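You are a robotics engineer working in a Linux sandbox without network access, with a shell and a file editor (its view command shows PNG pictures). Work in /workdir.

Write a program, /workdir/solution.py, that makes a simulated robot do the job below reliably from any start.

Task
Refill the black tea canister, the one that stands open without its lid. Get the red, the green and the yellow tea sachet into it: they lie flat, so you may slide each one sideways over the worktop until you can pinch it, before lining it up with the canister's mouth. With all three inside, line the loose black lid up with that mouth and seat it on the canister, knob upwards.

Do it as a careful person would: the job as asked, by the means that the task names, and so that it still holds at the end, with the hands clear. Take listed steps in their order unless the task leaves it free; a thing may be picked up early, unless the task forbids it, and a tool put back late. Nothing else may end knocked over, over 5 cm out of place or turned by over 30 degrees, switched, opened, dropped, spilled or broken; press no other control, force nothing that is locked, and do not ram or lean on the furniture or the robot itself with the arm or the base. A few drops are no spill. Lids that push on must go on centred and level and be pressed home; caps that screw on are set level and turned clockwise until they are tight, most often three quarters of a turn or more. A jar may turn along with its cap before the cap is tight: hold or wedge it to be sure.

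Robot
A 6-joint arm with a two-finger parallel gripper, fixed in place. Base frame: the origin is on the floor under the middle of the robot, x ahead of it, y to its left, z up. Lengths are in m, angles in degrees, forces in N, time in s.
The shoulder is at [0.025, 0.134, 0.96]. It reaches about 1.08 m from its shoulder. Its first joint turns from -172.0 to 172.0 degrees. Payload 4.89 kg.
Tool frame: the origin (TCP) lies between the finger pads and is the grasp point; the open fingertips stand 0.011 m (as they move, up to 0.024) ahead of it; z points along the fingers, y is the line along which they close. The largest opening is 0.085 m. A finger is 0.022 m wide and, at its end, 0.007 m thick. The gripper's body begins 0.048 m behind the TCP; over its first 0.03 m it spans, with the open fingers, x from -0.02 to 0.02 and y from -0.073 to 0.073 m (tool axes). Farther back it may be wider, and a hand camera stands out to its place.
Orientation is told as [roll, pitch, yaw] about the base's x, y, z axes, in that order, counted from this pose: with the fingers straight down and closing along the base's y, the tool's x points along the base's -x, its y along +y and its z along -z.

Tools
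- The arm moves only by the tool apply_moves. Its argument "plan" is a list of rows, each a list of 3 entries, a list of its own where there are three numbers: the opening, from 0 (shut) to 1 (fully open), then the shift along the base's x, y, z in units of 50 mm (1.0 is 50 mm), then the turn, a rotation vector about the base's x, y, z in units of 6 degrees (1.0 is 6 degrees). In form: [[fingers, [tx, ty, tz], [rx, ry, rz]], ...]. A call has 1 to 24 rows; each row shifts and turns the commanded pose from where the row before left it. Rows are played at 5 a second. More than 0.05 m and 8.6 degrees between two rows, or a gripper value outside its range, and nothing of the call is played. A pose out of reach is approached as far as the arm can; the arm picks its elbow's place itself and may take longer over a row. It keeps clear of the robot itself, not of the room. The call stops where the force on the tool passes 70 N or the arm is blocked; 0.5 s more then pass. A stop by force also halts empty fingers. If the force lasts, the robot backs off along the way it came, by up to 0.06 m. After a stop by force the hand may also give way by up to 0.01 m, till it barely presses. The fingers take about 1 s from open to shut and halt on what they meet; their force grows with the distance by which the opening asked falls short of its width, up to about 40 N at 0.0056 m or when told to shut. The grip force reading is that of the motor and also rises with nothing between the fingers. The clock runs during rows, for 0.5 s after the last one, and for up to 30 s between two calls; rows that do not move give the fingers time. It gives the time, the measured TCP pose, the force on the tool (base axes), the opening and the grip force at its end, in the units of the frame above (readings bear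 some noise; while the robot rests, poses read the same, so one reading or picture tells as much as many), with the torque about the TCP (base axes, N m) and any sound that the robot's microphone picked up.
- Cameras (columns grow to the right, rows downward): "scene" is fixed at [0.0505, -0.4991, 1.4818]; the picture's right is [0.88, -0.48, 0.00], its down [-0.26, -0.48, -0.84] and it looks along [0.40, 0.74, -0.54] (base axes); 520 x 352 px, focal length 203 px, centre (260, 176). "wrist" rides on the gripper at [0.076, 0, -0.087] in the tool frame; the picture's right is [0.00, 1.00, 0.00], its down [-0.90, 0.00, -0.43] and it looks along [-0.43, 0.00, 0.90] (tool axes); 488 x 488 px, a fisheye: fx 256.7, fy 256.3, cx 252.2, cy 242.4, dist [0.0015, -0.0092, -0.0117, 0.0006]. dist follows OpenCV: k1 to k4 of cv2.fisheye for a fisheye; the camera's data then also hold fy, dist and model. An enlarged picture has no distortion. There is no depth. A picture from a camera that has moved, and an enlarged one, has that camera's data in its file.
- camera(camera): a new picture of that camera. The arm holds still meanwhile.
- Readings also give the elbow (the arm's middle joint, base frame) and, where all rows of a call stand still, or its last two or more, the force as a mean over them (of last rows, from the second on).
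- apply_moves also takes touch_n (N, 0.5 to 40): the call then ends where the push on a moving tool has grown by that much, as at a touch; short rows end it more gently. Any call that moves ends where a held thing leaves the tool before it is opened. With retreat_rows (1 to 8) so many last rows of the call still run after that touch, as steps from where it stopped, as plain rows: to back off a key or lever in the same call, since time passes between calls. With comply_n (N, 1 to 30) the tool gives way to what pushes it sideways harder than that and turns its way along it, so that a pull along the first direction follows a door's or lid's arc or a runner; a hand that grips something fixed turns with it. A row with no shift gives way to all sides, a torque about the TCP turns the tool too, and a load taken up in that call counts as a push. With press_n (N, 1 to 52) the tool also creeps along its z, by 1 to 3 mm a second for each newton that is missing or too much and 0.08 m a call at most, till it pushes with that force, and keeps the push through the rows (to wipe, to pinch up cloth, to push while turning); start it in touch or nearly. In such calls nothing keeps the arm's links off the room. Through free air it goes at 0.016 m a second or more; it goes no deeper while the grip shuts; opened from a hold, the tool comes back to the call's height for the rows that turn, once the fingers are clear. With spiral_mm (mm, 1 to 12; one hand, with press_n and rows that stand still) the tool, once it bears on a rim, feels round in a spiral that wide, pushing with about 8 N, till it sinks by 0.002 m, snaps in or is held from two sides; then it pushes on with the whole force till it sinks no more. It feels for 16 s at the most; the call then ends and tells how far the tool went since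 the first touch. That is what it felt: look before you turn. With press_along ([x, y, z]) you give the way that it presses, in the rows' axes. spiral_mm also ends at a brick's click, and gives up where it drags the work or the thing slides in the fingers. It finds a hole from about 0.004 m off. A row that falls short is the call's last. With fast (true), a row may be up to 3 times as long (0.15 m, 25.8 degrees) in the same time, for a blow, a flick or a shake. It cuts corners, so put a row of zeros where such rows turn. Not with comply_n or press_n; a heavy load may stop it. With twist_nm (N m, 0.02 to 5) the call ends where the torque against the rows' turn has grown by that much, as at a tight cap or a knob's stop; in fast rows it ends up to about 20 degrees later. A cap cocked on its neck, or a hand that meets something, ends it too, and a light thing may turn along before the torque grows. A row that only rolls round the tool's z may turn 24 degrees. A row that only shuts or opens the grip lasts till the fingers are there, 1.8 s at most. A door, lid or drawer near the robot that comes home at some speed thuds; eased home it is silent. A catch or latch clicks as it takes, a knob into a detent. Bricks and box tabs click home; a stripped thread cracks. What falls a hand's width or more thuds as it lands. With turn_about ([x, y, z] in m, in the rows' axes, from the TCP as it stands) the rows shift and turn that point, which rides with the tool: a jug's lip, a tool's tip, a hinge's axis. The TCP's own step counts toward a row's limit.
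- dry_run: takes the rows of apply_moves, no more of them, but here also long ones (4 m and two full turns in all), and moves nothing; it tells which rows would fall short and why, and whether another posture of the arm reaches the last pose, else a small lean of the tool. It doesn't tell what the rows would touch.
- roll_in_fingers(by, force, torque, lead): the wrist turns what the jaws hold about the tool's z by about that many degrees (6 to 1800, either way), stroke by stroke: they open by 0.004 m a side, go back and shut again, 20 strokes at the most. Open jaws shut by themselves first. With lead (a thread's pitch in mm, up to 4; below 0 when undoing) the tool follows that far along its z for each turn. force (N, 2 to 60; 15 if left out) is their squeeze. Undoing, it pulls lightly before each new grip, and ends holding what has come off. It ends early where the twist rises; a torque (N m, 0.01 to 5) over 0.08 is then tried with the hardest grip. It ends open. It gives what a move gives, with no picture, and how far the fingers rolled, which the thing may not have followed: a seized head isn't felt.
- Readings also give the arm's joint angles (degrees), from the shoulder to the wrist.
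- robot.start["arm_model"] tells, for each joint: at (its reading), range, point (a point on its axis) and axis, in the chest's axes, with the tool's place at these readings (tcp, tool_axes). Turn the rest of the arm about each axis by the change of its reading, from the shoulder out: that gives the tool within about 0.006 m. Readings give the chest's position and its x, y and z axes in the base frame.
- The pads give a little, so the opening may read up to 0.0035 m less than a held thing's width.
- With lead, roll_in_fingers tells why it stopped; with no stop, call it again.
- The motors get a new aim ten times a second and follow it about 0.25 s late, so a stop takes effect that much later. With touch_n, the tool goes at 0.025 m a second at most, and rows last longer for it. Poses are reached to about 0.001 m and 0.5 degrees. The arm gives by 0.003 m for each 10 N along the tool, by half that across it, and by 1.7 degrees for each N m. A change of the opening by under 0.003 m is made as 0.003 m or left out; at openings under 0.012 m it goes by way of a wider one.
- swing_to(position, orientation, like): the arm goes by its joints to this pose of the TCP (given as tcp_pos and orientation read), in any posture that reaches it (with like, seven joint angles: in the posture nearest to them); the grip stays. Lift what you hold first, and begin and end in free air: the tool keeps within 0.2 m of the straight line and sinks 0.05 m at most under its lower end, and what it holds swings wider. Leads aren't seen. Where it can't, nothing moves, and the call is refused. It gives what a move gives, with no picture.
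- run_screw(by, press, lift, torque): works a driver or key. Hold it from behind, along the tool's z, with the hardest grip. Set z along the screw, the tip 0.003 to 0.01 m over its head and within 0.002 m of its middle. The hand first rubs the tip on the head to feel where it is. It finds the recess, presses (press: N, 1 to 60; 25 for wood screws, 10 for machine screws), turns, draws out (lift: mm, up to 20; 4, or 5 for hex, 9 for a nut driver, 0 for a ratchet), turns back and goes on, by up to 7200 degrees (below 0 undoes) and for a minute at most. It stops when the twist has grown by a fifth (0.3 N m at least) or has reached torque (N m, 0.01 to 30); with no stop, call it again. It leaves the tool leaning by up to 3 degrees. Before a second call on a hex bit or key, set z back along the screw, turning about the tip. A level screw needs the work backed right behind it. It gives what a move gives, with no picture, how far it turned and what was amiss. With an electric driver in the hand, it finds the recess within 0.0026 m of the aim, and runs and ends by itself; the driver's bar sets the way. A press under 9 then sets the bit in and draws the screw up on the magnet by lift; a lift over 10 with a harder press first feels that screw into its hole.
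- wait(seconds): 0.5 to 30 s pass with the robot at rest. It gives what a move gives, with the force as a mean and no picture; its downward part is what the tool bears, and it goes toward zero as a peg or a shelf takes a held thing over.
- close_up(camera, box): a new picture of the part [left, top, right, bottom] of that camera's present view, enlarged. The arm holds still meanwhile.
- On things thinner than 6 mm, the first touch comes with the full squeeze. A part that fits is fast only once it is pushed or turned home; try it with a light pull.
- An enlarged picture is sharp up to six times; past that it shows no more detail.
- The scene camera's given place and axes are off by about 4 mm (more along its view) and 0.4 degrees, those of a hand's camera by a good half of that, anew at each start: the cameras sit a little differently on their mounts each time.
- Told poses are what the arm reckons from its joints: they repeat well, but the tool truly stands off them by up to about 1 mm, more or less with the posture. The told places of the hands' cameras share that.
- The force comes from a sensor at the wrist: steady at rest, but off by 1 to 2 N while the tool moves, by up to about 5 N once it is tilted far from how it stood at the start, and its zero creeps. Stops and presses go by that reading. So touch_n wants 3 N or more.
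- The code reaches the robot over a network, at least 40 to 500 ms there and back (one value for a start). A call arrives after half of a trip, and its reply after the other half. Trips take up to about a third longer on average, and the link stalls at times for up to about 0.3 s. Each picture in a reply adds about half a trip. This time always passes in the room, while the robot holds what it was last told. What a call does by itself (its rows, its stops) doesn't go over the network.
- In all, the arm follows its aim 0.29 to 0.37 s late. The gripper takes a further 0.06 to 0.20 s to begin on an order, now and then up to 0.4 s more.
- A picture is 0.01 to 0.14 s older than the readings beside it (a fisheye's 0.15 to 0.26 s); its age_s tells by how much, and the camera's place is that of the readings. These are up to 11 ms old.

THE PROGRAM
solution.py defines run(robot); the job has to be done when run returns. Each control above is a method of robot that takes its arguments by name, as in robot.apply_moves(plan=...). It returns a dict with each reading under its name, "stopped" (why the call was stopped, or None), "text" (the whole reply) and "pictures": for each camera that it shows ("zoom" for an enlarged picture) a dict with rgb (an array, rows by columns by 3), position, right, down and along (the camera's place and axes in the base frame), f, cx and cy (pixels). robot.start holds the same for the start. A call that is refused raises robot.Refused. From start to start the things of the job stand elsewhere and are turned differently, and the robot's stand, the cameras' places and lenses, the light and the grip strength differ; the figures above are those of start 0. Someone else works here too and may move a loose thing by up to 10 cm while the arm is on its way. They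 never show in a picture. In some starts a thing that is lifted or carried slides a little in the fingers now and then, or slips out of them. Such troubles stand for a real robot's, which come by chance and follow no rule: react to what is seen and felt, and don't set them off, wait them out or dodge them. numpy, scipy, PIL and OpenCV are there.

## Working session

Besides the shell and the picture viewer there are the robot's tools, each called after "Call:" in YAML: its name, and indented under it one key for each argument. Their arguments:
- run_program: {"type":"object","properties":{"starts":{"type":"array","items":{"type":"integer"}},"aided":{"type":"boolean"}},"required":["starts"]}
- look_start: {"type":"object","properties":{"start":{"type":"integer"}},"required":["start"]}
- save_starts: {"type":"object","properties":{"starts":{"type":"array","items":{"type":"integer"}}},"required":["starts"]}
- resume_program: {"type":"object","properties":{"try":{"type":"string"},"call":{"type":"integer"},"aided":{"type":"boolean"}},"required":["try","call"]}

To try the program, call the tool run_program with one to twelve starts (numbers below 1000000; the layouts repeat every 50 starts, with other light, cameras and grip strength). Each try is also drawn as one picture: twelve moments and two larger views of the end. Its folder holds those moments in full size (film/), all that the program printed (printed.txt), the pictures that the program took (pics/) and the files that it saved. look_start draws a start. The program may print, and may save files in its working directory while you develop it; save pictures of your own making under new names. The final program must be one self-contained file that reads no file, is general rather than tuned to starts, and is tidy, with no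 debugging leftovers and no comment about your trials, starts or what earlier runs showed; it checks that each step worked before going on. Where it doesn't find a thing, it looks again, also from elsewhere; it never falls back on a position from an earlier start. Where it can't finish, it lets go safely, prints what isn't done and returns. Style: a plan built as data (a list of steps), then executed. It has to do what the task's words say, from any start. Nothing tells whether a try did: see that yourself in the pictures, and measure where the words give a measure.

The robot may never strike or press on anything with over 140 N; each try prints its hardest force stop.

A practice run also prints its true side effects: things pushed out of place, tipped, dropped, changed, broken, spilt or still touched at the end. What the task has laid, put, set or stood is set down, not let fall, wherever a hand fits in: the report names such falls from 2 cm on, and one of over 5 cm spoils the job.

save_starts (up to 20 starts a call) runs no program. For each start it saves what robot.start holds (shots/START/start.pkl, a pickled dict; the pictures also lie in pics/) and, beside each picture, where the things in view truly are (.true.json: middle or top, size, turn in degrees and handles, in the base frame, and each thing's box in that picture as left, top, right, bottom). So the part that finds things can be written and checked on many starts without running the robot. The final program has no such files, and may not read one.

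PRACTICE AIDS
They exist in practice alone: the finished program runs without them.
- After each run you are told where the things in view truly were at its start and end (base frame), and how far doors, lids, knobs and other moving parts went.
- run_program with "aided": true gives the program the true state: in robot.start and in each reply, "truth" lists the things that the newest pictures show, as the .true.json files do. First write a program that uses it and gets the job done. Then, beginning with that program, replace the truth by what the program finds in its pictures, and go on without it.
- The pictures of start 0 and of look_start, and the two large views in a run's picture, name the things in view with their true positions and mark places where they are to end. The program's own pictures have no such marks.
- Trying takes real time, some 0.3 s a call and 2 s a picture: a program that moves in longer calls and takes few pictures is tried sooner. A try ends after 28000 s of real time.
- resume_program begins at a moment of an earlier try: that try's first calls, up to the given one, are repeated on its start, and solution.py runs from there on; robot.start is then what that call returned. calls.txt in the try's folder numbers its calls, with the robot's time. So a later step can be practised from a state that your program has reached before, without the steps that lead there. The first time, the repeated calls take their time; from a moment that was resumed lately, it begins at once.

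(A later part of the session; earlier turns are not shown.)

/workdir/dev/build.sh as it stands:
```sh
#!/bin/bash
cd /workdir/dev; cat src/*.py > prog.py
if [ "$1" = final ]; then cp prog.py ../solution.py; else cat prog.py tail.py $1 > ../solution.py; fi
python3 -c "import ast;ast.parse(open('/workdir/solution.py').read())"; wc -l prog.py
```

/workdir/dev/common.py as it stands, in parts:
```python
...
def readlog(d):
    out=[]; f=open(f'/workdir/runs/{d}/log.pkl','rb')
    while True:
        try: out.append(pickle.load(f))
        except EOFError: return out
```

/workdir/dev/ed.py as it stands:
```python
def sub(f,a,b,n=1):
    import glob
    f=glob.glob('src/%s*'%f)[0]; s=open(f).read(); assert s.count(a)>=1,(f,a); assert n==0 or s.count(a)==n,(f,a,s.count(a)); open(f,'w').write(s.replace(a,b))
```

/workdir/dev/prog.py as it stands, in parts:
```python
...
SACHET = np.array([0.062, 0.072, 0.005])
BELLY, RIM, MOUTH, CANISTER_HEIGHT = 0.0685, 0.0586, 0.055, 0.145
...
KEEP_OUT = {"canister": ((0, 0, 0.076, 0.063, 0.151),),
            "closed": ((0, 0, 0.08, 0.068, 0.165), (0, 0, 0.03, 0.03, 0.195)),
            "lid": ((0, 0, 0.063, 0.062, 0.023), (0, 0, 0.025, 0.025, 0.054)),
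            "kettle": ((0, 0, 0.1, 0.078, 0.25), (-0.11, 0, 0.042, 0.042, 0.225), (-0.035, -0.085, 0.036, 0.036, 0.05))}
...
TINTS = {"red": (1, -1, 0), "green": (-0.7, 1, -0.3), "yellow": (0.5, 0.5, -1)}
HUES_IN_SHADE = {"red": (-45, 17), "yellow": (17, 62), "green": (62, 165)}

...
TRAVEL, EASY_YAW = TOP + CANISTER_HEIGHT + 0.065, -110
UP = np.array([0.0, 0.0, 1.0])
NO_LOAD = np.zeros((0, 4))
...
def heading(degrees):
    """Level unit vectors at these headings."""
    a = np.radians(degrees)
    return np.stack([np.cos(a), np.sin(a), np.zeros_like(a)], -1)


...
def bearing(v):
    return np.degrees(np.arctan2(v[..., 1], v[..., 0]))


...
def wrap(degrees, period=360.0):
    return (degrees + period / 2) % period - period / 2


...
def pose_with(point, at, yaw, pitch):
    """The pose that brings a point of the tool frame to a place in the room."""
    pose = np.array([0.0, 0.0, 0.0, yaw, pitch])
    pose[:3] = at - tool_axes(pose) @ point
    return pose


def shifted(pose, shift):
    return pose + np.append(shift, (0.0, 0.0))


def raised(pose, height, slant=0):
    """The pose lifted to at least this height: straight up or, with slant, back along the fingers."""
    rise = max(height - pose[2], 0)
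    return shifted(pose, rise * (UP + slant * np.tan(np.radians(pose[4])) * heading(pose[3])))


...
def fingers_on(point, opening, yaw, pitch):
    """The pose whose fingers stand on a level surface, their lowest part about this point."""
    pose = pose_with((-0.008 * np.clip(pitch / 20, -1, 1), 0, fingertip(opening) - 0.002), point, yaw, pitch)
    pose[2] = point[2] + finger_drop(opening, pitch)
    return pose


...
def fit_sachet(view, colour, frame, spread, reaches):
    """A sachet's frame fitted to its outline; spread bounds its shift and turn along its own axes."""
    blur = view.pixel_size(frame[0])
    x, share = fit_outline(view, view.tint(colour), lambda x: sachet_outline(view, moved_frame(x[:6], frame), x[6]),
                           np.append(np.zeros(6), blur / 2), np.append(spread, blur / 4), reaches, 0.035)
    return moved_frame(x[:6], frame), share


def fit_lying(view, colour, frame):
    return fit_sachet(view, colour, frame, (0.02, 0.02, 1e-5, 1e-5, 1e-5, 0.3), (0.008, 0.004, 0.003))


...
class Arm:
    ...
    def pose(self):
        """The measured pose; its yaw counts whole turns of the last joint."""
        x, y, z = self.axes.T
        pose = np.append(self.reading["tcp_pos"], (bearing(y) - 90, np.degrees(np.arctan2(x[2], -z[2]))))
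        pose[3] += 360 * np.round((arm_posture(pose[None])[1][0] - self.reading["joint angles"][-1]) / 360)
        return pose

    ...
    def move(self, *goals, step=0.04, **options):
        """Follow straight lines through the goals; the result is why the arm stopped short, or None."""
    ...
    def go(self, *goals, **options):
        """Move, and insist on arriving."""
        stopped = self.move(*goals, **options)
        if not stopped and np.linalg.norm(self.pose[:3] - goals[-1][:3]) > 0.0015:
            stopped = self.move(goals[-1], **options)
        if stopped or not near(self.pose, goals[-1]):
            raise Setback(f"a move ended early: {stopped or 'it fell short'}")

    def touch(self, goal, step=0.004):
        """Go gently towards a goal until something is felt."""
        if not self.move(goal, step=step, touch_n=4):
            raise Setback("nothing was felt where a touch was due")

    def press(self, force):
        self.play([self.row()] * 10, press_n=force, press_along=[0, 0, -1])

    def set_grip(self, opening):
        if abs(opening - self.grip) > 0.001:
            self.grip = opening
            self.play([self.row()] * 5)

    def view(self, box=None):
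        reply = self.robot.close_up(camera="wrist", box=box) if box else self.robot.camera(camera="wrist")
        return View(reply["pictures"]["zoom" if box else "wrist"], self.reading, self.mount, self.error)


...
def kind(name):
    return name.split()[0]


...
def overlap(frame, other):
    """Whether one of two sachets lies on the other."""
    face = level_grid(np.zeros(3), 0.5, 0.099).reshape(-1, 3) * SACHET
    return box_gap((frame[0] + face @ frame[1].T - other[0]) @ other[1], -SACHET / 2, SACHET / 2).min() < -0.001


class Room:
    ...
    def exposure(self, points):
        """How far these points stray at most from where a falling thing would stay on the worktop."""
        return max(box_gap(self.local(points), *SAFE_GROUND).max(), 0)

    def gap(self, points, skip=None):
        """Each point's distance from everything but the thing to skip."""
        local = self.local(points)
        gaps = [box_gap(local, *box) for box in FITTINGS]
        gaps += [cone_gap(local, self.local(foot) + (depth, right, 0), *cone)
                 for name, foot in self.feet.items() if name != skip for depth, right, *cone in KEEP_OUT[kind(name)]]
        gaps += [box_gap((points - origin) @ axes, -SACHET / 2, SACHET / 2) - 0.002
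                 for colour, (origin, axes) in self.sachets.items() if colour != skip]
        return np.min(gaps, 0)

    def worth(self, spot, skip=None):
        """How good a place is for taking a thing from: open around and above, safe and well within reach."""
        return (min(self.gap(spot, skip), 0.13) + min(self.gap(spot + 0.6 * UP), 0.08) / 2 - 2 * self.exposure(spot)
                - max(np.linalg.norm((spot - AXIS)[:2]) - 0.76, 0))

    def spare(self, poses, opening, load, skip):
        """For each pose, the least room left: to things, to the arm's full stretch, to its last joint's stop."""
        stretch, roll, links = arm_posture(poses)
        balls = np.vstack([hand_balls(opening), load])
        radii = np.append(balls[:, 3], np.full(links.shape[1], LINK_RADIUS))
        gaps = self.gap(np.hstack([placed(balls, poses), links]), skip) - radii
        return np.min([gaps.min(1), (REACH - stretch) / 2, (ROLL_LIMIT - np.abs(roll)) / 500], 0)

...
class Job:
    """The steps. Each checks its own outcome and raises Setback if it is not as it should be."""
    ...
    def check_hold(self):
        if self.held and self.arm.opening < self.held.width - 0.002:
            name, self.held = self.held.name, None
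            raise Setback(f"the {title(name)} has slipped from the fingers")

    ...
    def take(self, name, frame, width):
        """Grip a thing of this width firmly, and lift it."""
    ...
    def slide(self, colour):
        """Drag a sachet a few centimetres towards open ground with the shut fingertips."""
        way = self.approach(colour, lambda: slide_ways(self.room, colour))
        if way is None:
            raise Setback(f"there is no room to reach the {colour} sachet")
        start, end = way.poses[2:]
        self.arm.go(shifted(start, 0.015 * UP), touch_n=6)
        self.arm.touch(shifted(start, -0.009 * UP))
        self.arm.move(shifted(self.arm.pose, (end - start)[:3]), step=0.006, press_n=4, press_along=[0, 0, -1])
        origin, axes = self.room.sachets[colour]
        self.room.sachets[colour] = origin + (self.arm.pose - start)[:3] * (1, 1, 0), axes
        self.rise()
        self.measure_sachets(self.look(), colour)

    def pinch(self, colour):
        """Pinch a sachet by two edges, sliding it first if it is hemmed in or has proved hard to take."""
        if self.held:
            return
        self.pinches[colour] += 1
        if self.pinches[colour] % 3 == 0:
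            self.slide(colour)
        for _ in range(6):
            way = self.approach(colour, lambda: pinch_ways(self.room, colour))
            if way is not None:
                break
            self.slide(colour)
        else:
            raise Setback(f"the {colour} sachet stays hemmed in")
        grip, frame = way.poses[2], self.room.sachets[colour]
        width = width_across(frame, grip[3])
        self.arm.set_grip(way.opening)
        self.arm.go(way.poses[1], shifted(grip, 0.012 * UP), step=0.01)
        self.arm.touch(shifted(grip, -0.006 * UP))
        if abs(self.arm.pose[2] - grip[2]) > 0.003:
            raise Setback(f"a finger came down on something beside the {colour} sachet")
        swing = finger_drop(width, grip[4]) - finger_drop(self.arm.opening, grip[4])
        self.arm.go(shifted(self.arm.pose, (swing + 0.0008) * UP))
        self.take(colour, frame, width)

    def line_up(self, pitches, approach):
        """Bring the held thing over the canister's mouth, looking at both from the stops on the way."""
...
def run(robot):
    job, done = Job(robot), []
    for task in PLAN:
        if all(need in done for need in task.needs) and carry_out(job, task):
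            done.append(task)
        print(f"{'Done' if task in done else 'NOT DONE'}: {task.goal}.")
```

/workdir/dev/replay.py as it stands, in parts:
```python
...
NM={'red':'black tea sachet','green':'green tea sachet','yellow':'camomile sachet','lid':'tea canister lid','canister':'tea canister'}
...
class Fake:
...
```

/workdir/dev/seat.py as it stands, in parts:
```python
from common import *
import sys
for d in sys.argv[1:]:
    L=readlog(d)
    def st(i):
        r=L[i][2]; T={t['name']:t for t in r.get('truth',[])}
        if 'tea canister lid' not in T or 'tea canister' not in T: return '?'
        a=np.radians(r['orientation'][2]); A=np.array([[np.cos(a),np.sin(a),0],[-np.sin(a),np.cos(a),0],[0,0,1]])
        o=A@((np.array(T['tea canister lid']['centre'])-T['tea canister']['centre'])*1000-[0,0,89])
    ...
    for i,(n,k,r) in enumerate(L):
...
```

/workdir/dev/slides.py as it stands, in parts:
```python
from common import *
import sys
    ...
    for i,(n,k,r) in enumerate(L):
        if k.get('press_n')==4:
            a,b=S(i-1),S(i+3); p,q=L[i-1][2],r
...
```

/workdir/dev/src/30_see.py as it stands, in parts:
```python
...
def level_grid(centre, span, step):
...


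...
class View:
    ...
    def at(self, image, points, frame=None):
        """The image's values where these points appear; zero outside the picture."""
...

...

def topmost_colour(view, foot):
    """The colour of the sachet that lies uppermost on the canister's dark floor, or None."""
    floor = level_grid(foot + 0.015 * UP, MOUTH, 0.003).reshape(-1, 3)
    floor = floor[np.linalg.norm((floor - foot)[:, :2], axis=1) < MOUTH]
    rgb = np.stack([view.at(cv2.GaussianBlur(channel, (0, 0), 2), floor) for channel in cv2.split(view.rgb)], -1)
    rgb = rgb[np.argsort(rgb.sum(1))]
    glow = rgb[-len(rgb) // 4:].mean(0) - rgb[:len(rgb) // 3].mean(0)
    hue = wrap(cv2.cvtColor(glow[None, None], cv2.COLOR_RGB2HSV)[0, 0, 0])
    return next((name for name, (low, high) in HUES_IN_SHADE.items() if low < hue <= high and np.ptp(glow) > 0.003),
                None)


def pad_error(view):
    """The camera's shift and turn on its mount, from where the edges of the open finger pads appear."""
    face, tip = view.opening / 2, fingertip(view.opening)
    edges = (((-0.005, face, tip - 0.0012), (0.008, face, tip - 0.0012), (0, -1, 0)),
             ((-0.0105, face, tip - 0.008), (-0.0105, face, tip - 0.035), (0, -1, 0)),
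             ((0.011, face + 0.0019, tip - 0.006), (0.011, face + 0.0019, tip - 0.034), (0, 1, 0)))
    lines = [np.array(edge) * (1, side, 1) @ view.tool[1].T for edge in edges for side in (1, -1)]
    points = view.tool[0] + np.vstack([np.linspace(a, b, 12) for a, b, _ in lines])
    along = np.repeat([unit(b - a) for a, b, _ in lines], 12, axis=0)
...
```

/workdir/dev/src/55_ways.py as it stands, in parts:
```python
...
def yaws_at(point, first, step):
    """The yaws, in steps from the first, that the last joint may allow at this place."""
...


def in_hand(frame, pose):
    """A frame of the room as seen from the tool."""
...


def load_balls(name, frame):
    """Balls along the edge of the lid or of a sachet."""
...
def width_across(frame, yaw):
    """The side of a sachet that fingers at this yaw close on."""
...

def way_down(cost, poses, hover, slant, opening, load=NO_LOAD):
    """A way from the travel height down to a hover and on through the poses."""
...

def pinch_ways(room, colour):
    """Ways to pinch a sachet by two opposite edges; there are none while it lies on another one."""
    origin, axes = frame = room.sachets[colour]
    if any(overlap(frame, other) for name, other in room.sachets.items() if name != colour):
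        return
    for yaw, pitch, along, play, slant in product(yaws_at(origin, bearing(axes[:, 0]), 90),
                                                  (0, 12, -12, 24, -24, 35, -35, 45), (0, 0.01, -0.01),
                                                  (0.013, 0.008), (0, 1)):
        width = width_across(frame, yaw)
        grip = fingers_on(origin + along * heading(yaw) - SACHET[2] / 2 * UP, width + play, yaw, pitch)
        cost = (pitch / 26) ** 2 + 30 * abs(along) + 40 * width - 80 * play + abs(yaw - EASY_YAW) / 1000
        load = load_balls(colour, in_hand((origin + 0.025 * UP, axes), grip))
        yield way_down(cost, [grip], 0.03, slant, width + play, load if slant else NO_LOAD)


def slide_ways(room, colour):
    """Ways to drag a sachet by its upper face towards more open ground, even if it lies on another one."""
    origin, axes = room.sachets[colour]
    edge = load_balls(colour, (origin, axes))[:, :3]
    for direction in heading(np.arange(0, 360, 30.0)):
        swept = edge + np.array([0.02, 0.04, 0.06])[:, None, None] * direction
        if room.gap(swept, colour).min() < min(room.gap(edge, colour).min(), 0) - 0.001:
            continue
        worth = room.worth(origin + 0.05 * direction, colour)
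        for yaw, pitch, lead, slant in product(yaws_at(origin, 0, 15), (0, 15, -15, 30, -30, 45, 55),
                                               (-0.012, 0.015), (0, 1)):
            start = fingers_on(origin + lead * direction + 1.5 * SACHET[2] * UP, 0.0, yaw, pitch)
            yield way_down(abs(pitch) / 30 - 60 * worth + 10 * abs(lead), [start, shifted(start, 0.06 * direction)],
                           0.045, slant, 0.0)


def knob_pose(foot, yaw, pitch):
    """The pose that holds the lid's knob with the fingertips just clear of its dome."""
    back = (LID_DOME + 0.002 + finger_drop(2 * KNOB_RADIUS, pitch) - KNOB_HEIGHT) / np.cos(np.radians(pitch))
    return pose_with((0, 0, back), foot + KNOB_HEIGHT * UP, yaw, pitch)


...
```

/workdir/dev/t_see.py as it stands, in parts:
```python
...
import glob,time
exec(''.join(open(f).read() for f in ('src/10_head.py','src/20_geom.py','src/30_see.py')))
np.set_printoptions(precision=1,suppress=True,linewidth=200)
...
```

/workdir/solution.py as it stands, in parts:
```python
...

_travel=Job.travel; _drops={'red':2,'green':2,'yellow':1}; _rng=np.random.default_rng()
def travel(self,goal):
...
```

```bash
cd /workdir/dev; python3 - <<'E'
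from ed import sub
s=open('src/30_see.py').read()
a=s.index('def topmost_colour'); b=s.index('def pad_error')
s=s[:a]+'''def topmost_colour(view, foot):
    """The colour of the sachet that lies uppermost on the canister's dark floor, or None."""
    points = level_grid(foot + 0.015 * UP, 0.08, 0.0015).reshape(-1, 3)
    radius = np.linalg.norm((points - foot)[:, :2], axis=1)
    rgb = np.stack([view.at(channel, points) for channel in cv2.split(view.rgb)], -1)
    glow = rgb[radius < 0.035].mean(0) - rgb[(radius > MOUTH) & (radius < 0.08)].mean(0)
    hue = wrap(cv2.cvtColor((glow - glow.min())[None, None], cv2.COLOR_RGB2HSV)[0, 0, 0])
    names = [name for name, (low, high) in HUES_IN_SHADE.items() if low < hue <= high]
    return names[0] if names and np.ptp(glow) > 0.002 else None


'''+s[b:]
open('src/30_see.py','w').write(s)
sub('10','{"red": (-45, 17), "yellow": (17, 62)','{"red": (-45, 16), "yellow": (16, 62)')
s=open('src/55_ways.py').read()
a=s.index('def pinch_ways'); b=s.index('def knob_pose')
s=s[:a]+'''def pinch_ways(room, colour):
    """Ways to pinch a sachet by two opposite edges; if it lies on another one, the fingers may stand on that."""
    origin, axes = frame = room.sachets[colour]
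    floors = (0, SACHET[2] + 0.003)[:len(room.pile(colour))]
    for yaw, pitch, along, play, floor, slant in product(yaws_at(origin, bearing(axes[:, 0]), 90),
                                                         (0, 12, -12, 24, -24, 35, -35, 45), (0, 0.01, -0.01),
                                                         (0.013, 0.008), floors, (0, 1)):
        width = width_across(frame, yaw)
        grip = fingers_on(origin + along * heading(yaw) + (floor - SACHET[2] / 2) * UP, width + play, yaw, pitch)
        cost = (pitch / 26) ** 2 + 30 * abs(along) + 40 * width - 80 * play + 300 * floor + abs(yaw - EASY_YAW) / 1000
        load = load_balls(colour, in_hand((origin + 0.025 * UP, axes), grip))
        yield way_down(cost, [grip], 0.03, slant, width + play, load if slant else NO_LOAD)


def slide_ways(room, colour):
    """Ways to drag a sachet by its upper face towards more open ground, but never towards a drop."""
    (origin, axes), pile = room.sachets[colour], room.pile(colour)
    edge = load_balls(colour, (origin, axes))[:, :3]
    for direction in heading(np.arange(0, 360, 30.0)):
        swept = edge + np.array([0.02, 0.04, 0.06])[:, None, None] * direction
        if (room.gap(swept, *pile).min() < min(room.gap(edge, *pile).min(), 0) - 0.001
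                or room.exposure(origin + 0.06 * direction) > max(room.exposure(origin), 0.02)):
            continue
        worth = room.worth(origin + 0.05 * direction, *pile)
        for yaw, pitch, lead, slant in product(yaws_at(origin, 0, 15), (0, 15, -15, 30, -30, 45, 55),
                                               (-0.018, 0.008), (0, 1)):
            start = fingers_on(origin + lead * direction + 1.5 * SACHET[2] * UP, 0.0, yaw, pitch)
            yield way_down(abs(pitch) / 30 + 30 * lead - 60 * worth, [start, shifted(start, 0.06 * direction)],
                           0.045, slant, 0.0)


'''+s[b:]
open('src/55_ways.py','w').write(s)
sub('50','''    def gap(self, points, skip=None):
        """Each point's distance from everything but the thing to skip."""''','''    def pile(self, colour):
        """This sachet and those that lie under or on it."""
        return [name for name, frame in self.sachets.items() if overlap(self.sachets[colour], frame)]

    def gap(self, points, *skip):
        """Each point's distance from everything but the things to skip."""''')
sub('50','''                 for name, foot in self.feet.items() if name != skip for depth, right, *cone in KEEP_OUT[kind(name)]]''','''                 for name, foot in self.feet.items() if name not in skip
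                 for depth, right, *cone in KEEP_OUT[kind(name)]]''')
sub('50','if colour != skip]','if colour not in skip]')
sub('50','def worth(self, spot, skip=None):','def worth(self, spot, *skip):')
sub('50','min(self.gap(spot, skip), 0.13)','min(self.gap(spot, *skip), 0.13)')
sub('60','''        self.arm.move(shifted(self.arm.pose, (end - start)[:3]), step=0.006, press_n=4, press_along=[0, 0, -1])''','''        self.arm.press(6)
        self.arm.move(shifted(self.arm.pose, (end - start)[:3]), step=0.005, press_n=6, press_along=[0, 0, -1])''')
sub('60','''        self.arm.touch(shifted(grip, -0.006 * UP))
        if abs(self.arm.pose[2] - grip[2]) > 0.003:''','''        self.arm.touch(shifted(grip, -0.014 * UP))
        if self.arm.pose[2] > grip[2] + 0.003:''')
sub('60','''        self.take(colour, frame, width)
''','''        self.take(colour, frame, width)
        self.pinches[colour] = 0
''')
E
sed -i "s/k.get('press_n')==4/k.get('press_n') in(4,6) and any(abs(x[1][0])+abs(x[1][1])>0 for x in k['plan'])/" slides.py
cat > exp6.py <<'E'

_travel=Job.travel; _drops={'red':2,'green':2}; _rng=np.random.default_rng()
def travel(self,goal):
    if self.held and _drops.get(self.held.name):
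        _drops[self.held.name]-=1
        others=[f for c,f in self.room.sachets.items()]
        if _drops[self.held.name]:
            spot=others[-1][0]+_rng.uniform(0,0.045)*heading(_rng.uniform(0,360))+0.03*UP
        else:
            spot=self.room.feet['lid']+_rng.uniform(0.06,0.09)*heading(_rng.uniform(100,200))+0.07*UP
        here=self.arm.pose; g=pose_with(self.held.frame[0],spot,*here[3:])
        if self.room.spare(np.array([g,raised(g,TRAVEL)]),self.arm.opening,NO_LOAD,None).min()>0:
            _travel(self,raised(g,TRAVEL)); self.arm.go(g)
            self.arm.set_grip(self.arm.opening+0.008); self.arm.set_grip(0.0); self.check_hold()
    _travel(self,goal)
Job.travel=travel
E
./build.sh exp6.py
```

```text
1241 prog.py
```

Call:
run_program:
  starts: [3,19,26,5,21]
  aided: true

```text
start 3: the program ran to its end; ended at 356 s after 155 calls; force stops 0; side effects: none; picture: runs/026_start3/film.png
truly, at the start (base frame, m): black tea sachet middle [0.594, 0.326, 0.912], turned -143.0 degrees; tea canister middle [0.652, 0.451, 0.982], turned -45.0 degrees; green tea sachet middle [0.53, 0.506, 0.912], turned 130.0 degrees; camomile sachet middle [0.773, 0.379, 0.912], turned -96.0 degrees; tea canister lid middle [0.834, 0.21, 0.934], turned -47.0 degrees
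truly, at the end (base frame, m): tea canister middle [0.652, 0.449, 0.982], turned -44.0 degrees; tea canister lid middle [0.653, 0.449, 1.071], turned -17.0 degrees; sugar canister lid middle [0.954, 0.531, 1.071], turned -45.0 degrees; sugar canister middle [0.954, 0.531, 0.982], turned -45.0 degrees; coffee canister lid middle [1.068, 0.432, 1.071], turned -45.0 degrees; kettle switch middle [0.902, 0.148, 0.948], turned to 0.0 degrees (shut 0.0, open 14.0); kettle lid middle [1.008, 0.116, 1.125], turned to -0.0 degrees (shut 0.0, open 82.0)
truly, parts that move: dishwasher program dial turns from 0 (shut) to 240 (open) degrees: -0 at the start, -0 to -0 on the way, -0 at the end; kettle switch turns from 0 (shut) to 14 (open) degrees: 0 at the start, 0 to 0 on the way, 0 at the end; kettle lid turns from 0 (shut) to 82 (open) degrees: -0 at the start, -0 to -0 on the way, -0 at the end; right sink cupboard door turns from 0 (shut) to 95 (open) degrees: 0 at the start, 0 to 0 on the way, 0 at the end
Done: the worktop is surveyed.
Done: the red sachet is in the canister.
Setback: the green sachet has slipped from the fingers.
Setback: the green sachet has slipped from the fingers.
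Done: the green sachet is in the canister.
Done: the yellow sachet is in the canister.
Done: the lid is seated.
Done: the hand is clear.

start 19: the program ran to its end; ended at 366 s after 148 calls; force stops 0; side effects: none; picture: runs/026_start19/film.png
truly, at the start (base frame, m): black tea sachet middle [0.467, 0.507, 0.912], turned -46.0 degrees; tea canister middle [0.645, 0.63, 0.982], turned -76.0 degrees; green tea sachet middle [0.653, 0.286, 0.912], turned -107.0 degrees; camomile sachet middle [0.556, 0.427, 0.912], turned -177.0 degrees; tea canister lid middle [0.821, 0.454, 0.934], turned 52.0 degrees
truly, at the end (base frame, m): tea canister middle [0.643, 0.628, 0.982], turned -76.0 degrees; tea canister lid middle [0.645, 0.627, 1.071], turned 51.0 degrees; sugar canister lid middle [0.99, 0.566, 1.071], turned -45.0 degrees; sugar canister middle [0.99, 0.566, 0.982], turned -45.0 degrees; kettle switch middle [0.938, 0.184, 0.948], turned to 0.0 degrees (shut 0.0, open 14.0); coffee canister lid middle [1.103, 0.467, 1.071], turned -45.0 degrees; kettle lid middle [1.043, 0.152, 1.125], turned to -0.0 degrees (shut 0.0, open 82.0)
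truly, parts that move: dishwasher program dial turns from 0 (shut) to 240 (open) degrees: -0 at the start, -0 to -0 on the way, -0 at the end; kettle switch turns from 0 (shut) to 14 (open) degrees: 0 at the start, 0 to 0 on the way, 0 at the end; kettle lid turns from 0 (shut) to 82 (open) degrees: -0 at the start, -0 to -0 on the way, -0 at the end; dishwasher power button slides from 0 (shut) to 2 (open) mm: -0 at the start, -0 to -0 on the way, -0 at the end
Done: the worktop is surveyed.
Setback: the red sachet has slipped from the fingers.
Done: the red sachet is in the canister.
Setback: a move ended early: stopped in row 4: the held thing left the tool; the commanded pose is now the measured one.
Done: the green sachet is in the canister.
Done: the yellow sachet is in the canister.
Done: the lid is seated.
Done: the hand is clear.

start 26: the program ran to its end; ended at 248 s after 104 calls; force stops 0; side effects: none; picture: runs/026_start26/film.png
truly, at the start (base frame, m): black tea sachet middle [0.617, 0.315, 0.912], turned -53.0 degrees; tea canister middle [0.799, 0.502, 0.982], turned -45.0 degrees; green tea sachet middle [0.699, 0.223, 0.912], turned -101.0 degrees; camomile sachet middle [0.81, 0.328, 0.912], turned 32.0 degrees; tea canister lid middle [0.942, 0.281, 0.934], turned 178.0 degrees
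truly, at the end (base frame, m): tea canister middle [0.797, 0.498, 0.982], turned -46.0 degrees; tea canister lid middle [0.795, 0.498, 1.071], turned -167.0 degrees; sugar canister lid middle [1.025, 0.46, 1.071], turned -45.0 degrees; sugar canister middle [1.025, 0.46, 0.982], turned -45.0 degrees; coffee canister lid middle [1.138, 0.361, 1.071], turned -45.0 degrees; kettle switch middle [0.973, 0.077, 0.948], turned to 0.0 degrees (shut 0.0, open 14.0); kettle lid middle [1.078, 0.045, 1.125], turned to -0.0 degrees (shut 0.0, open 82.0)
truly, parts that move: dishwasher program dial turns from 0 (shut) to 240 (open) degrees: -0 at the start, -0 to -0 on the way, -0 at the end; kettle switch turns from 0 (shut) to 14 (open) degrees: 0 at the start, 0 to 0 on the way, 0 at the end; kettle lid turns from 0 (shut) to 82 (open) degrees: -0 at the start, -0 to -0 on the way, -0 at the end; dishwasher power button slides from 0 (shut) to 2 (open) mm: -0 at the start, -0 to -0 on the way, -0 at the end
Done: the worktop is surveyed.
Done: the red sachet is in the canister.
Done: the green sachet is in the canister.
Done: the yellow sachet is in the canister.
Done: the lid is seated.
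Done: the hand is clear.

start 5: the program ran to its end; ended at 237 s after 102 calls; force stops 0; side effects: none; picture: runs/026_start5/film.png
truly, at the start (base frame, m): black tea sachet middle [0.517, 0.392, 0.912], turned 165.0 degrees; tea canister middle [0.683, 0.52, 0.982], turned 44.0 degrees; green tea sachet middle [0.682, 0.29, 0.912], turned 128.0 degrees; camomile sachet middle [0.734, 0.366, 0.912], turned 140.0 degrees; tea canister lid middle [0.881, 0.233, 0.934], turned 46.0 degrees
truly, at the end (base frame, m): tea canister middle [0.682, 0.519, 0.982], turned 44.0 degrees; tea canister lid middle [0.681, 0.518, 1.071], turned 46.0 degrees; sugar canister lid middle [0.955, 0.46, 1.071], turned -45.0 degrees; sugar canister middle [0.955, 0.46, 0.982], turned -45.0 degrees; coffee canister lid middle [1.068, 0.361, 1.071], turned -45.0 degrees; kettle switch middle [0.902, 0.077, 0.948], turned to 0.0 degrees (shut 0.0, open 14.0); kettle lid middle [1.008, 0.045, 1.125], turned to -0.0 degrees (shut 0.0, open 82.0)
truly, parts that move: dishwasher program dial turns from 0 (shut) to 240 (open) degrees: -0 at the start, -0 to -0 on the way, -0 at the end; kettle switch turns from 0 (shut) to 14 (open) degrees: 0 at the start, 0 to 0 on the way, 0 at the end; kettle lid turns from 0 (shut) to 82 (open) degrees: -0 at the start, -0 to -0 on the way, -0 at the end
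Done: the worktop is surveyed.
Done: the red sachet is in the canister.
Done: the green sachet is in the canister.
Done: the yellow sachet is in the canister.
Done: the lid is seated.
Done: the hand is clear.

start 21: the program ran to its end; ended at 604 s after 233 calls; force stops 0; side effects: none; picture: runs/026_start21/film.png
truly, at the start (base frame, m): black tea sachet middle [0.522, 0.375, 0.912], turned -26.0 degrees; tea canister middle [0.751, 0.525, 0.982], turned 58.0 degrees; green tea sachet middle [0.65, 0.407, 0.912], turned -33.0 degrees; camomile sachet middle [0.698, 0.233, 0.912], turned 2.0 degrees; tea canister lid middle [0.852, 0.305, 0.934], turned -40.0 degrees
truly, at the end (base frame, m): tea canister middle [0.749, 0.523, 0.982], turned 59.0 degrees; tea canister lid middle [0.749, 0.521, 1.071], turned -40.0 degrees; sugar canister lid middle [0.99, 0.495, 1.071], turned -45.0 degrees; sugar canister middle [0.99, 0.495, 0.982], turned -45.0 degrees; coffee canister lid middle [1.103, 0.396, 1.071], turned -45.0 degrees; kettle switch middle [0.938, 0.112, 0.948], turned to 0.0 degrees (shut 0.0, open 14.0); kettle lid middle [1.043, 0.081, 1.125], turned to -0.0 degrees (shut 0.0, open 82.0)
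truly, parts that move: dishwasher program dial turns from 0 (shut) to 240 (open) degrees: -0 at the start, -0 to -0 on the way, -0 at the end; kettle switch turns from 0 (shut) to 14 (open) degrees: 0 at the start, 0 to 0 on the way, 0 at the end; kettle lid turns from 0 (shut) to 82 (open) degrees: -0 at the start, -0 to -0 on the way, -0 at the end; dishwasher power button slides from 0 (shut) to 2 (open) mm: -0 at the start, -0 to -0 on the way, -0 at the end; right sink cupboard door turns from 0 (shut) to 95 (open) degrees: 0 at the start, 0 to 0 on the way, 0 at the end
Done: the worktop is surveyed.
Setback: the red sachet has slipped from the fingers.
Setback: a finger came down on something beside the red sachet.
Setback: the red sachet has slipped from the fingers.
Setback: the red sachet is no longer where it was.
Setback: the red sachet is no longer where it was.
Done: the red sachet is in the canister.
Setback: the green sachet has slipped from the fingers.
Done: the green sachet is in the canister.
Done: the yellow sachet is in the canister.
Done: the lid is seated.
Done: the hand is clear.
```

```bash
cd /workdir/dev; cat > takes.py <<'E'
from common import *
import sys
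for d in sys.argv[1:]:
    L=readlog(d); known={}
    for i,(n,k,r) in enumerate(L):
        prev=dict(known)
        for t in r.get('truth',[]): known[t['name']]=t
        if 'plan' in k and k['plan'][0][0]==0 and len(k['plan'])==5 and 'opening' in L[i-1][2] and L[i-1][2]['opening']>0.06 and r['tcp_pos'][2]<0.95:
            p=np.array(r['tcp_pos']); t=min((t for t in prev.values() if 'sachet' in t['name']),key=lambda t:np.linalg.norm(t['centre']-p))
            if t['centre'][2]>0.9135 or t['tilt']%180: print(d,i,t['name'][:5],t['centre'],t['tilt'],'tcp',r['tcp_pos'],'p',r['orientation'][1],'op',r['opening'],L[i+1][2].get('opening'))
E
python3 takes.py 026_start{3,19,21}; python3 slides.py 026_start{3,19,21}; python3 seat.py 026_start{3,19,26,5,21}; python3 - <<'E'
from common import *
L=readlog('026_start21'); last=None
for i,(n,k,r) in enumerate(L):
    for t in r.get('truth',[]):
        if t['name']=='black tea sachet' and n=='camera':
            s=(t['centre'],t['tilt'])
            if s!=last: print(i,s); last=s
E
```

```text
026_start3 64 green [0.783, 0.398, 0.917] 0 tcp [0.7928, 0.4047, 0.9328] p 24.2 op 0.062 0.062
026_start3 91 green [0.752, 0.198, 0.923] 14 tcp [0.7408, 0.1853, 0.9302] p -0.2 op 0.0636 0.0636
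026_start19 40 black [0.547, 0.461, 0.917] 0 tcp [0.5393, 0.4688, 0.9285] p 12.1 op 0.0719 0.0719
026_start19 84 green [0.545, 0.446, 0.917] 0 tcp [0.5469, 0.4572, 0.9285] p 11.9 op 0.0724 0.0724
026_start21 62 black [0.709, 0.232, 0.917] 0 tcp [0.7189, 0.2257, 0.9309] p -0.1 op 0.0721 0.0721
026_start21 126 black [0.767, 0.332, 0.921] 16 tcp [0.7672, 0.3299, 0.9272] p 0.2 op 0.0721 0.0721
026_start21 168 green [0.71, 0.2, 0.917] 0 tcp [0.7205, 0.1907, 0.9292] p -12.2 op 0.0721 0.0721
21 112 p0 [760 335 947] [-51  29 -13] F6  | black[767,332,921]t16>[0,0,0]
026_start3 139 [10.0, -75.0] -1,0,23 t0 | -6,1,23 t7 | -6,0,6 t7* | -6,0,8 t7 | 5,0,8 t7 | 0,1,1 t0 | 0,1,0 t0
026_start19 132 [20.9, -120.0] 1,1,25 t0 | -5,1,25 t7 | -6,0,6 t7* | -6,0,8 t7 | 4,0,8 t7 | 0,1,2 t0 | 0,1,0 t0
026_start26 88 [31.0, -134.7] 1,1,25 t0 | -4,0,25 t7 | -4,0,6 t7* | -4,0,8 t7 | 4,0,8 t7 | 1,-1,2 t0 | 1,-1,0 t0
026_start5 86 [20.7, -135.0] -1,0,23 t0 | -7,0,23 t7 | -6,1,6 t7* | -7,0,8 t7 | 4,1,8 t7 | 0,0,1 t0 | 0,0,0 t0
026_start21 217 [31.0, -120.0] 0,1,24 t0 | -6,0,24 t7 | -5,1,6 t7* | -5,1,7 t7 | 4,0,7 t7 | 1,0,1 t1 | 1,1,0 t0
2 ([0.522, 0.375, 0.912], 0)
32 ([0.709, 0.232, 0.917], 0)
73 ([0.767, 0.332, 0.921], 16)
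129 ([0.724, 0.431, 1.116], 18)
131 ([0.75, 0.524, 1.097], 18)
136 ([0.749, 0.523, 0.916], 0)
221 ([0.748, 0.521, 0.916], 0)
```

```bash
cd /workdir/dev; cat > t23.py <<'E'
from replay import *
def fit_leaning(view, colour, frame):
    (origin, axes), share = fit_sachet(view, colour, frame, (0.02, 0.02, 0.008, 0.2, 0.2, 0.3), (0.012, 0.006, 0.003))
    return (origin,axes), share
_ms=Job.measure_sachets
for d in ('026_start21','026_start3'):
    f=Fake(readlog(d))
    def ms(s,view,c):
        known=s.room.sachets[c]; t=f.truth.get(NM[c])
        if t and (t['tilt']%180 or t['centre'][2]>0.914):
            fr,sh=fit_lying(view,c,known); f2,s2=fit_leaning(view,c,fr)
            print(f.i,c,t['tilt'],'eye z %.2f'%view.eye[2],'lying',round(sh,2),(fr[0]-t['centre'])*1000,round(wrap(bearing(fr[1][:,0])-t['yaw'],90)),'lean',round(s2,2),(f2[0]-t['centre'])*1000,round(wrap(bearing(f2[1][:,0])-t['yaw'],90)),'tilt %.0f'%np.degrees(np.arccos(abs(f2[1][2,2]))))
        return _ms(s,view,c)
    Job.measure_sachets=ms
    try: run(f)
    except End as e: print(e)
E
python3 t23.py | grep -v "^Done"
```

```text
Setback: a move ended early: it fell short.
Setback: a move ended early: it fell short.
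38 red 0 eye z 1.19 lying 0.98 [-0.2 -1.  -4.5] 1 lean 0.98 [-1.4 -0.3  0.1] 1 tilt 2
40 red 0 eye z 1.03 lying 0.78 [ 2.5 -2.7 -4.5] 1 lean 0.95 [-1.   0.3  1.1] 0 tilt 1
Setback: a finger came down on something beside the red sachet.
52 red 0 eye z 1.19 lying 1.0 [-0.1 -0.8 -4.5] 1 lean 1.0 [-1.1 -0.3  0.4] 1 tilt 3
54 red 0 eye z 1.03 lying 0.8 [ 2.7 -2.9 -4.5] 1 lean 0.95 [-1.   0.3  1.4] 0 tilt 1
56 red 0 eye z 1.21 lying 0.98 [-0.5 -0.9 -4.5] 1 lean 0.98 [-1.4 -0.4 -0.1] 1 tilt 2
58 red 0 eye z 1.04 lying 0.59 [ 0.4 -2.2 -4.5] 1 lean 0.92 [-0.9 -0.1  1.4] 0 tilt 0
Setback: a move ended early: it fell short.
Setback: a move ended early: it fell short.
79 red 16 eye z 1.21 lying 0.61 [ 1.  -1.6 -8.5] 1 lean 0.89 [-2.7 -0.1  8.1] 0 tilt 15
81 red 16 eye z 1.04 lying 0.44 [ 0.1 -2.  -8.5] 0 lean 0.97 [-1.3  0.3  1.5] 1 tilt 18
Setback: the red sachet is no longer where it was.
92 red 16 eye z 1.21 lying 0.64 [ 0.3 -1.1 -8.5] 0 lean 0.98 [-2.8  0.1  8.7] 1 tilt 16
94 red 16 eye z 1.04 lying 0.44 [-0.2 -2.2 -8.5] 0 lean 0.98 [-1.7  0.1  1.7] 1 tilt 18
Setback: the red sachet is no longer where it was.
105 red 16 eye z 1.21 lying 0.41 [ 0.7 -8.7 -8.5] 1 lean 0.75 [-4.6 -6.4 -9.9] 1 tilt 27
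108 red 16 eye z 1.08 lying 0.58 [-0.4 -1.5 -8.5] 0 lean 0.75 [0.4 1.1 1.8] 1 tilt 16
117 red 16 eye z 1.21 lying 0.0 [-51.3  28.3  -8.5] 0 lean 0.0 [-51.3  28.3  -8.5] 0 tilt nan
120 red 16 eye z 1.21 lying 0.62 [ 0.  -1.6 -8.5] 1 lean 0.95 [-3.   0.1  8.5] 1 tilt 16
122 red 16 eye z 1.04 lying 0.48 [ 0.  -1.9 -8.5] 0 lean 0.97 [-1.5  0.2  1.7] 1 tilt 18
Setback: a move ended early: it fell short.
Setback: a move ended early: it fell short.
end at 156 apply_moves
Setback: a move ended early: it fell short.
Setback: a move ended early: it fell short.
55 green 0 eye z 1.22 lying 0.91 [-0.7  1.3 -4.5] 0 lean 0.94 [1.2 2.6 6.7] 0 tilt 4
57 green 0 eye z 1.23 lying 0.92 [-0.8  1.8 -4.5] 0 lean 0.94 [0.3 2.6 6.4] 0 tilt 4
60 green 0 eye z 1.07 lying 0.5 [ 0.5 -0.8 -4.5] 0 lean 1.0 [1.  0.9 4.4] 0 tilt 1
Setback: a move ended early: it fell short.
Setback: a move ended early: it fell short.
84 green 14 eye z 1.21 lying 0.67 [  1.3  -1.6 -10.5] -2 lean 0.86 [ 3.   2.4 12.2] -1 tilt 18
87 green 14 eye z 1.04 lying 0.5 [ -3.3  -6.9 -10.5] -3 lean 0.89 [0.3 0.3 3. ] -1 tilt 16/workdir/dev/t23.py:12: RuntimeWarning: invalid value encountered in arccos
  print(f.i,c,t['tilt'],'eye z %.2f'%view.eye[2],'lying',round(sh,2),(fr[0]-t['centre'])*1000,round(wrap(bearing(fr[1][:,0])-t['yaw'],90)),'lean',round(s2,2),(f2[0]-t['centre'])*1000,round(wrap(bearing(f2[1][:,0])-t['yaw'],90)),'tilt %.0f'%np.degrees(np.arccos(abs(f2[1][2,2]))))
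```

```bash
cd /workdir/dev; python3 - <<'E'
from ed import sub
sub('30','''def spot_sachet(''','''def fit_propped(view, colour, frame):
    """The plan view of a sachet that may rest on something else, and its share of fitting outline."""
    (origin, axes), share = fit_sachet(view, colour, frame, (0.02, 0.02, 0.008, 0.2, 0.2, 0.3), (0.012, 0.006, 0.003))
    return level_frame(np.append(origin[:2], frame[0][2]), bearing(axes[:, 0])), share


def spot_sachet(''')
sub('30','''def level_grid(''','''def level_frame(origin, turn):
    return origin, np.array([heading(turn), heading(turn + 90), UP]).T


def level_grid(''')
sub('30','''    frames = [(best[1], Rotation.from_euler("z", best[2] + k, degrees=True).as_matrix()) for k in (0, 90)]
    return max((fit_lying(view, colour, frame) for frame in frames), key=lambda fit: fit[1])''','''    return max((fit_lying(view, colour, level_frame(best[1], best[2] + k)) for k in (0, 90)), key=lambda fit: fit[1])''')
sub('60','''            due = colour == wanted and in_view > 0.4
''','''            due = colour == wanted and in_view > 0.4
            if due and 0.2 < share < 0.85 * in_view:
                other, better = fit_propped(view, colour, frame)
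                if better > share + 0.12:
                    frame, share = other, better
''')
E
sed -n '/def measure_sachets/,/def approach/p' src/60_job.py
python3 - <<'E'
s=open('exp6.py').read()
s=s.replace("+0.03*UP","+0.05*UP").replace("+0.07*UP","+0.085*UP").replace("uniform(0.06,0.09)","uniform(0.04,0.09)").replace("{'red':2,'green':2}","{'red':2,'green':2,'yellow':1}").replace("if _drops[self.held.name]:","if _drops[self.held.name] and others:")
s=s.replace("        here=self.arm.pose;","        if self.held.name=='yellow': spot=self.room.feet['canister']+_rng.uniform(0.04,0.08)*heading(_rng.uniform(-160,-50))+0.19*UP\n        here=self.arm.pose;")
open('exp6.py','w').write(s)
E
./build.sh exp6.py
```

```text
    def measure_sachets(self, view, wanted):
        """Refine the places of the sachets in view; insist on seeing the wanted one unless the hand hides it."""
        for colour, known in list(self.room.sachets.items()):
            frame, share = fit_lying(view, colour, known)
            if share < 0.85:
                other, better = spot_sachet(view, colour, known[0], 0.17)
                if better > share + 0.12:
                    frame, share = other, better
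            in_view = view.clear(sachet_outline(view, known, 0)[0]).mean()
            due = colour == wanted and in_view > 0.4
            if due and 0.2 < share < 0.85 * in_view:
                other, better = fit_propped(view, colour, frame)
                if better > share + 0.12:
                    frame, share = other, better
            if share > (0.45 * in_view if due else 0.8):
                self.room.sachets[colour] = frame
            elif due:
                raise Setback(f"the {colour} sachet is no longer where it was")

    def approach(self, name, ways):
1254 prog.py
```

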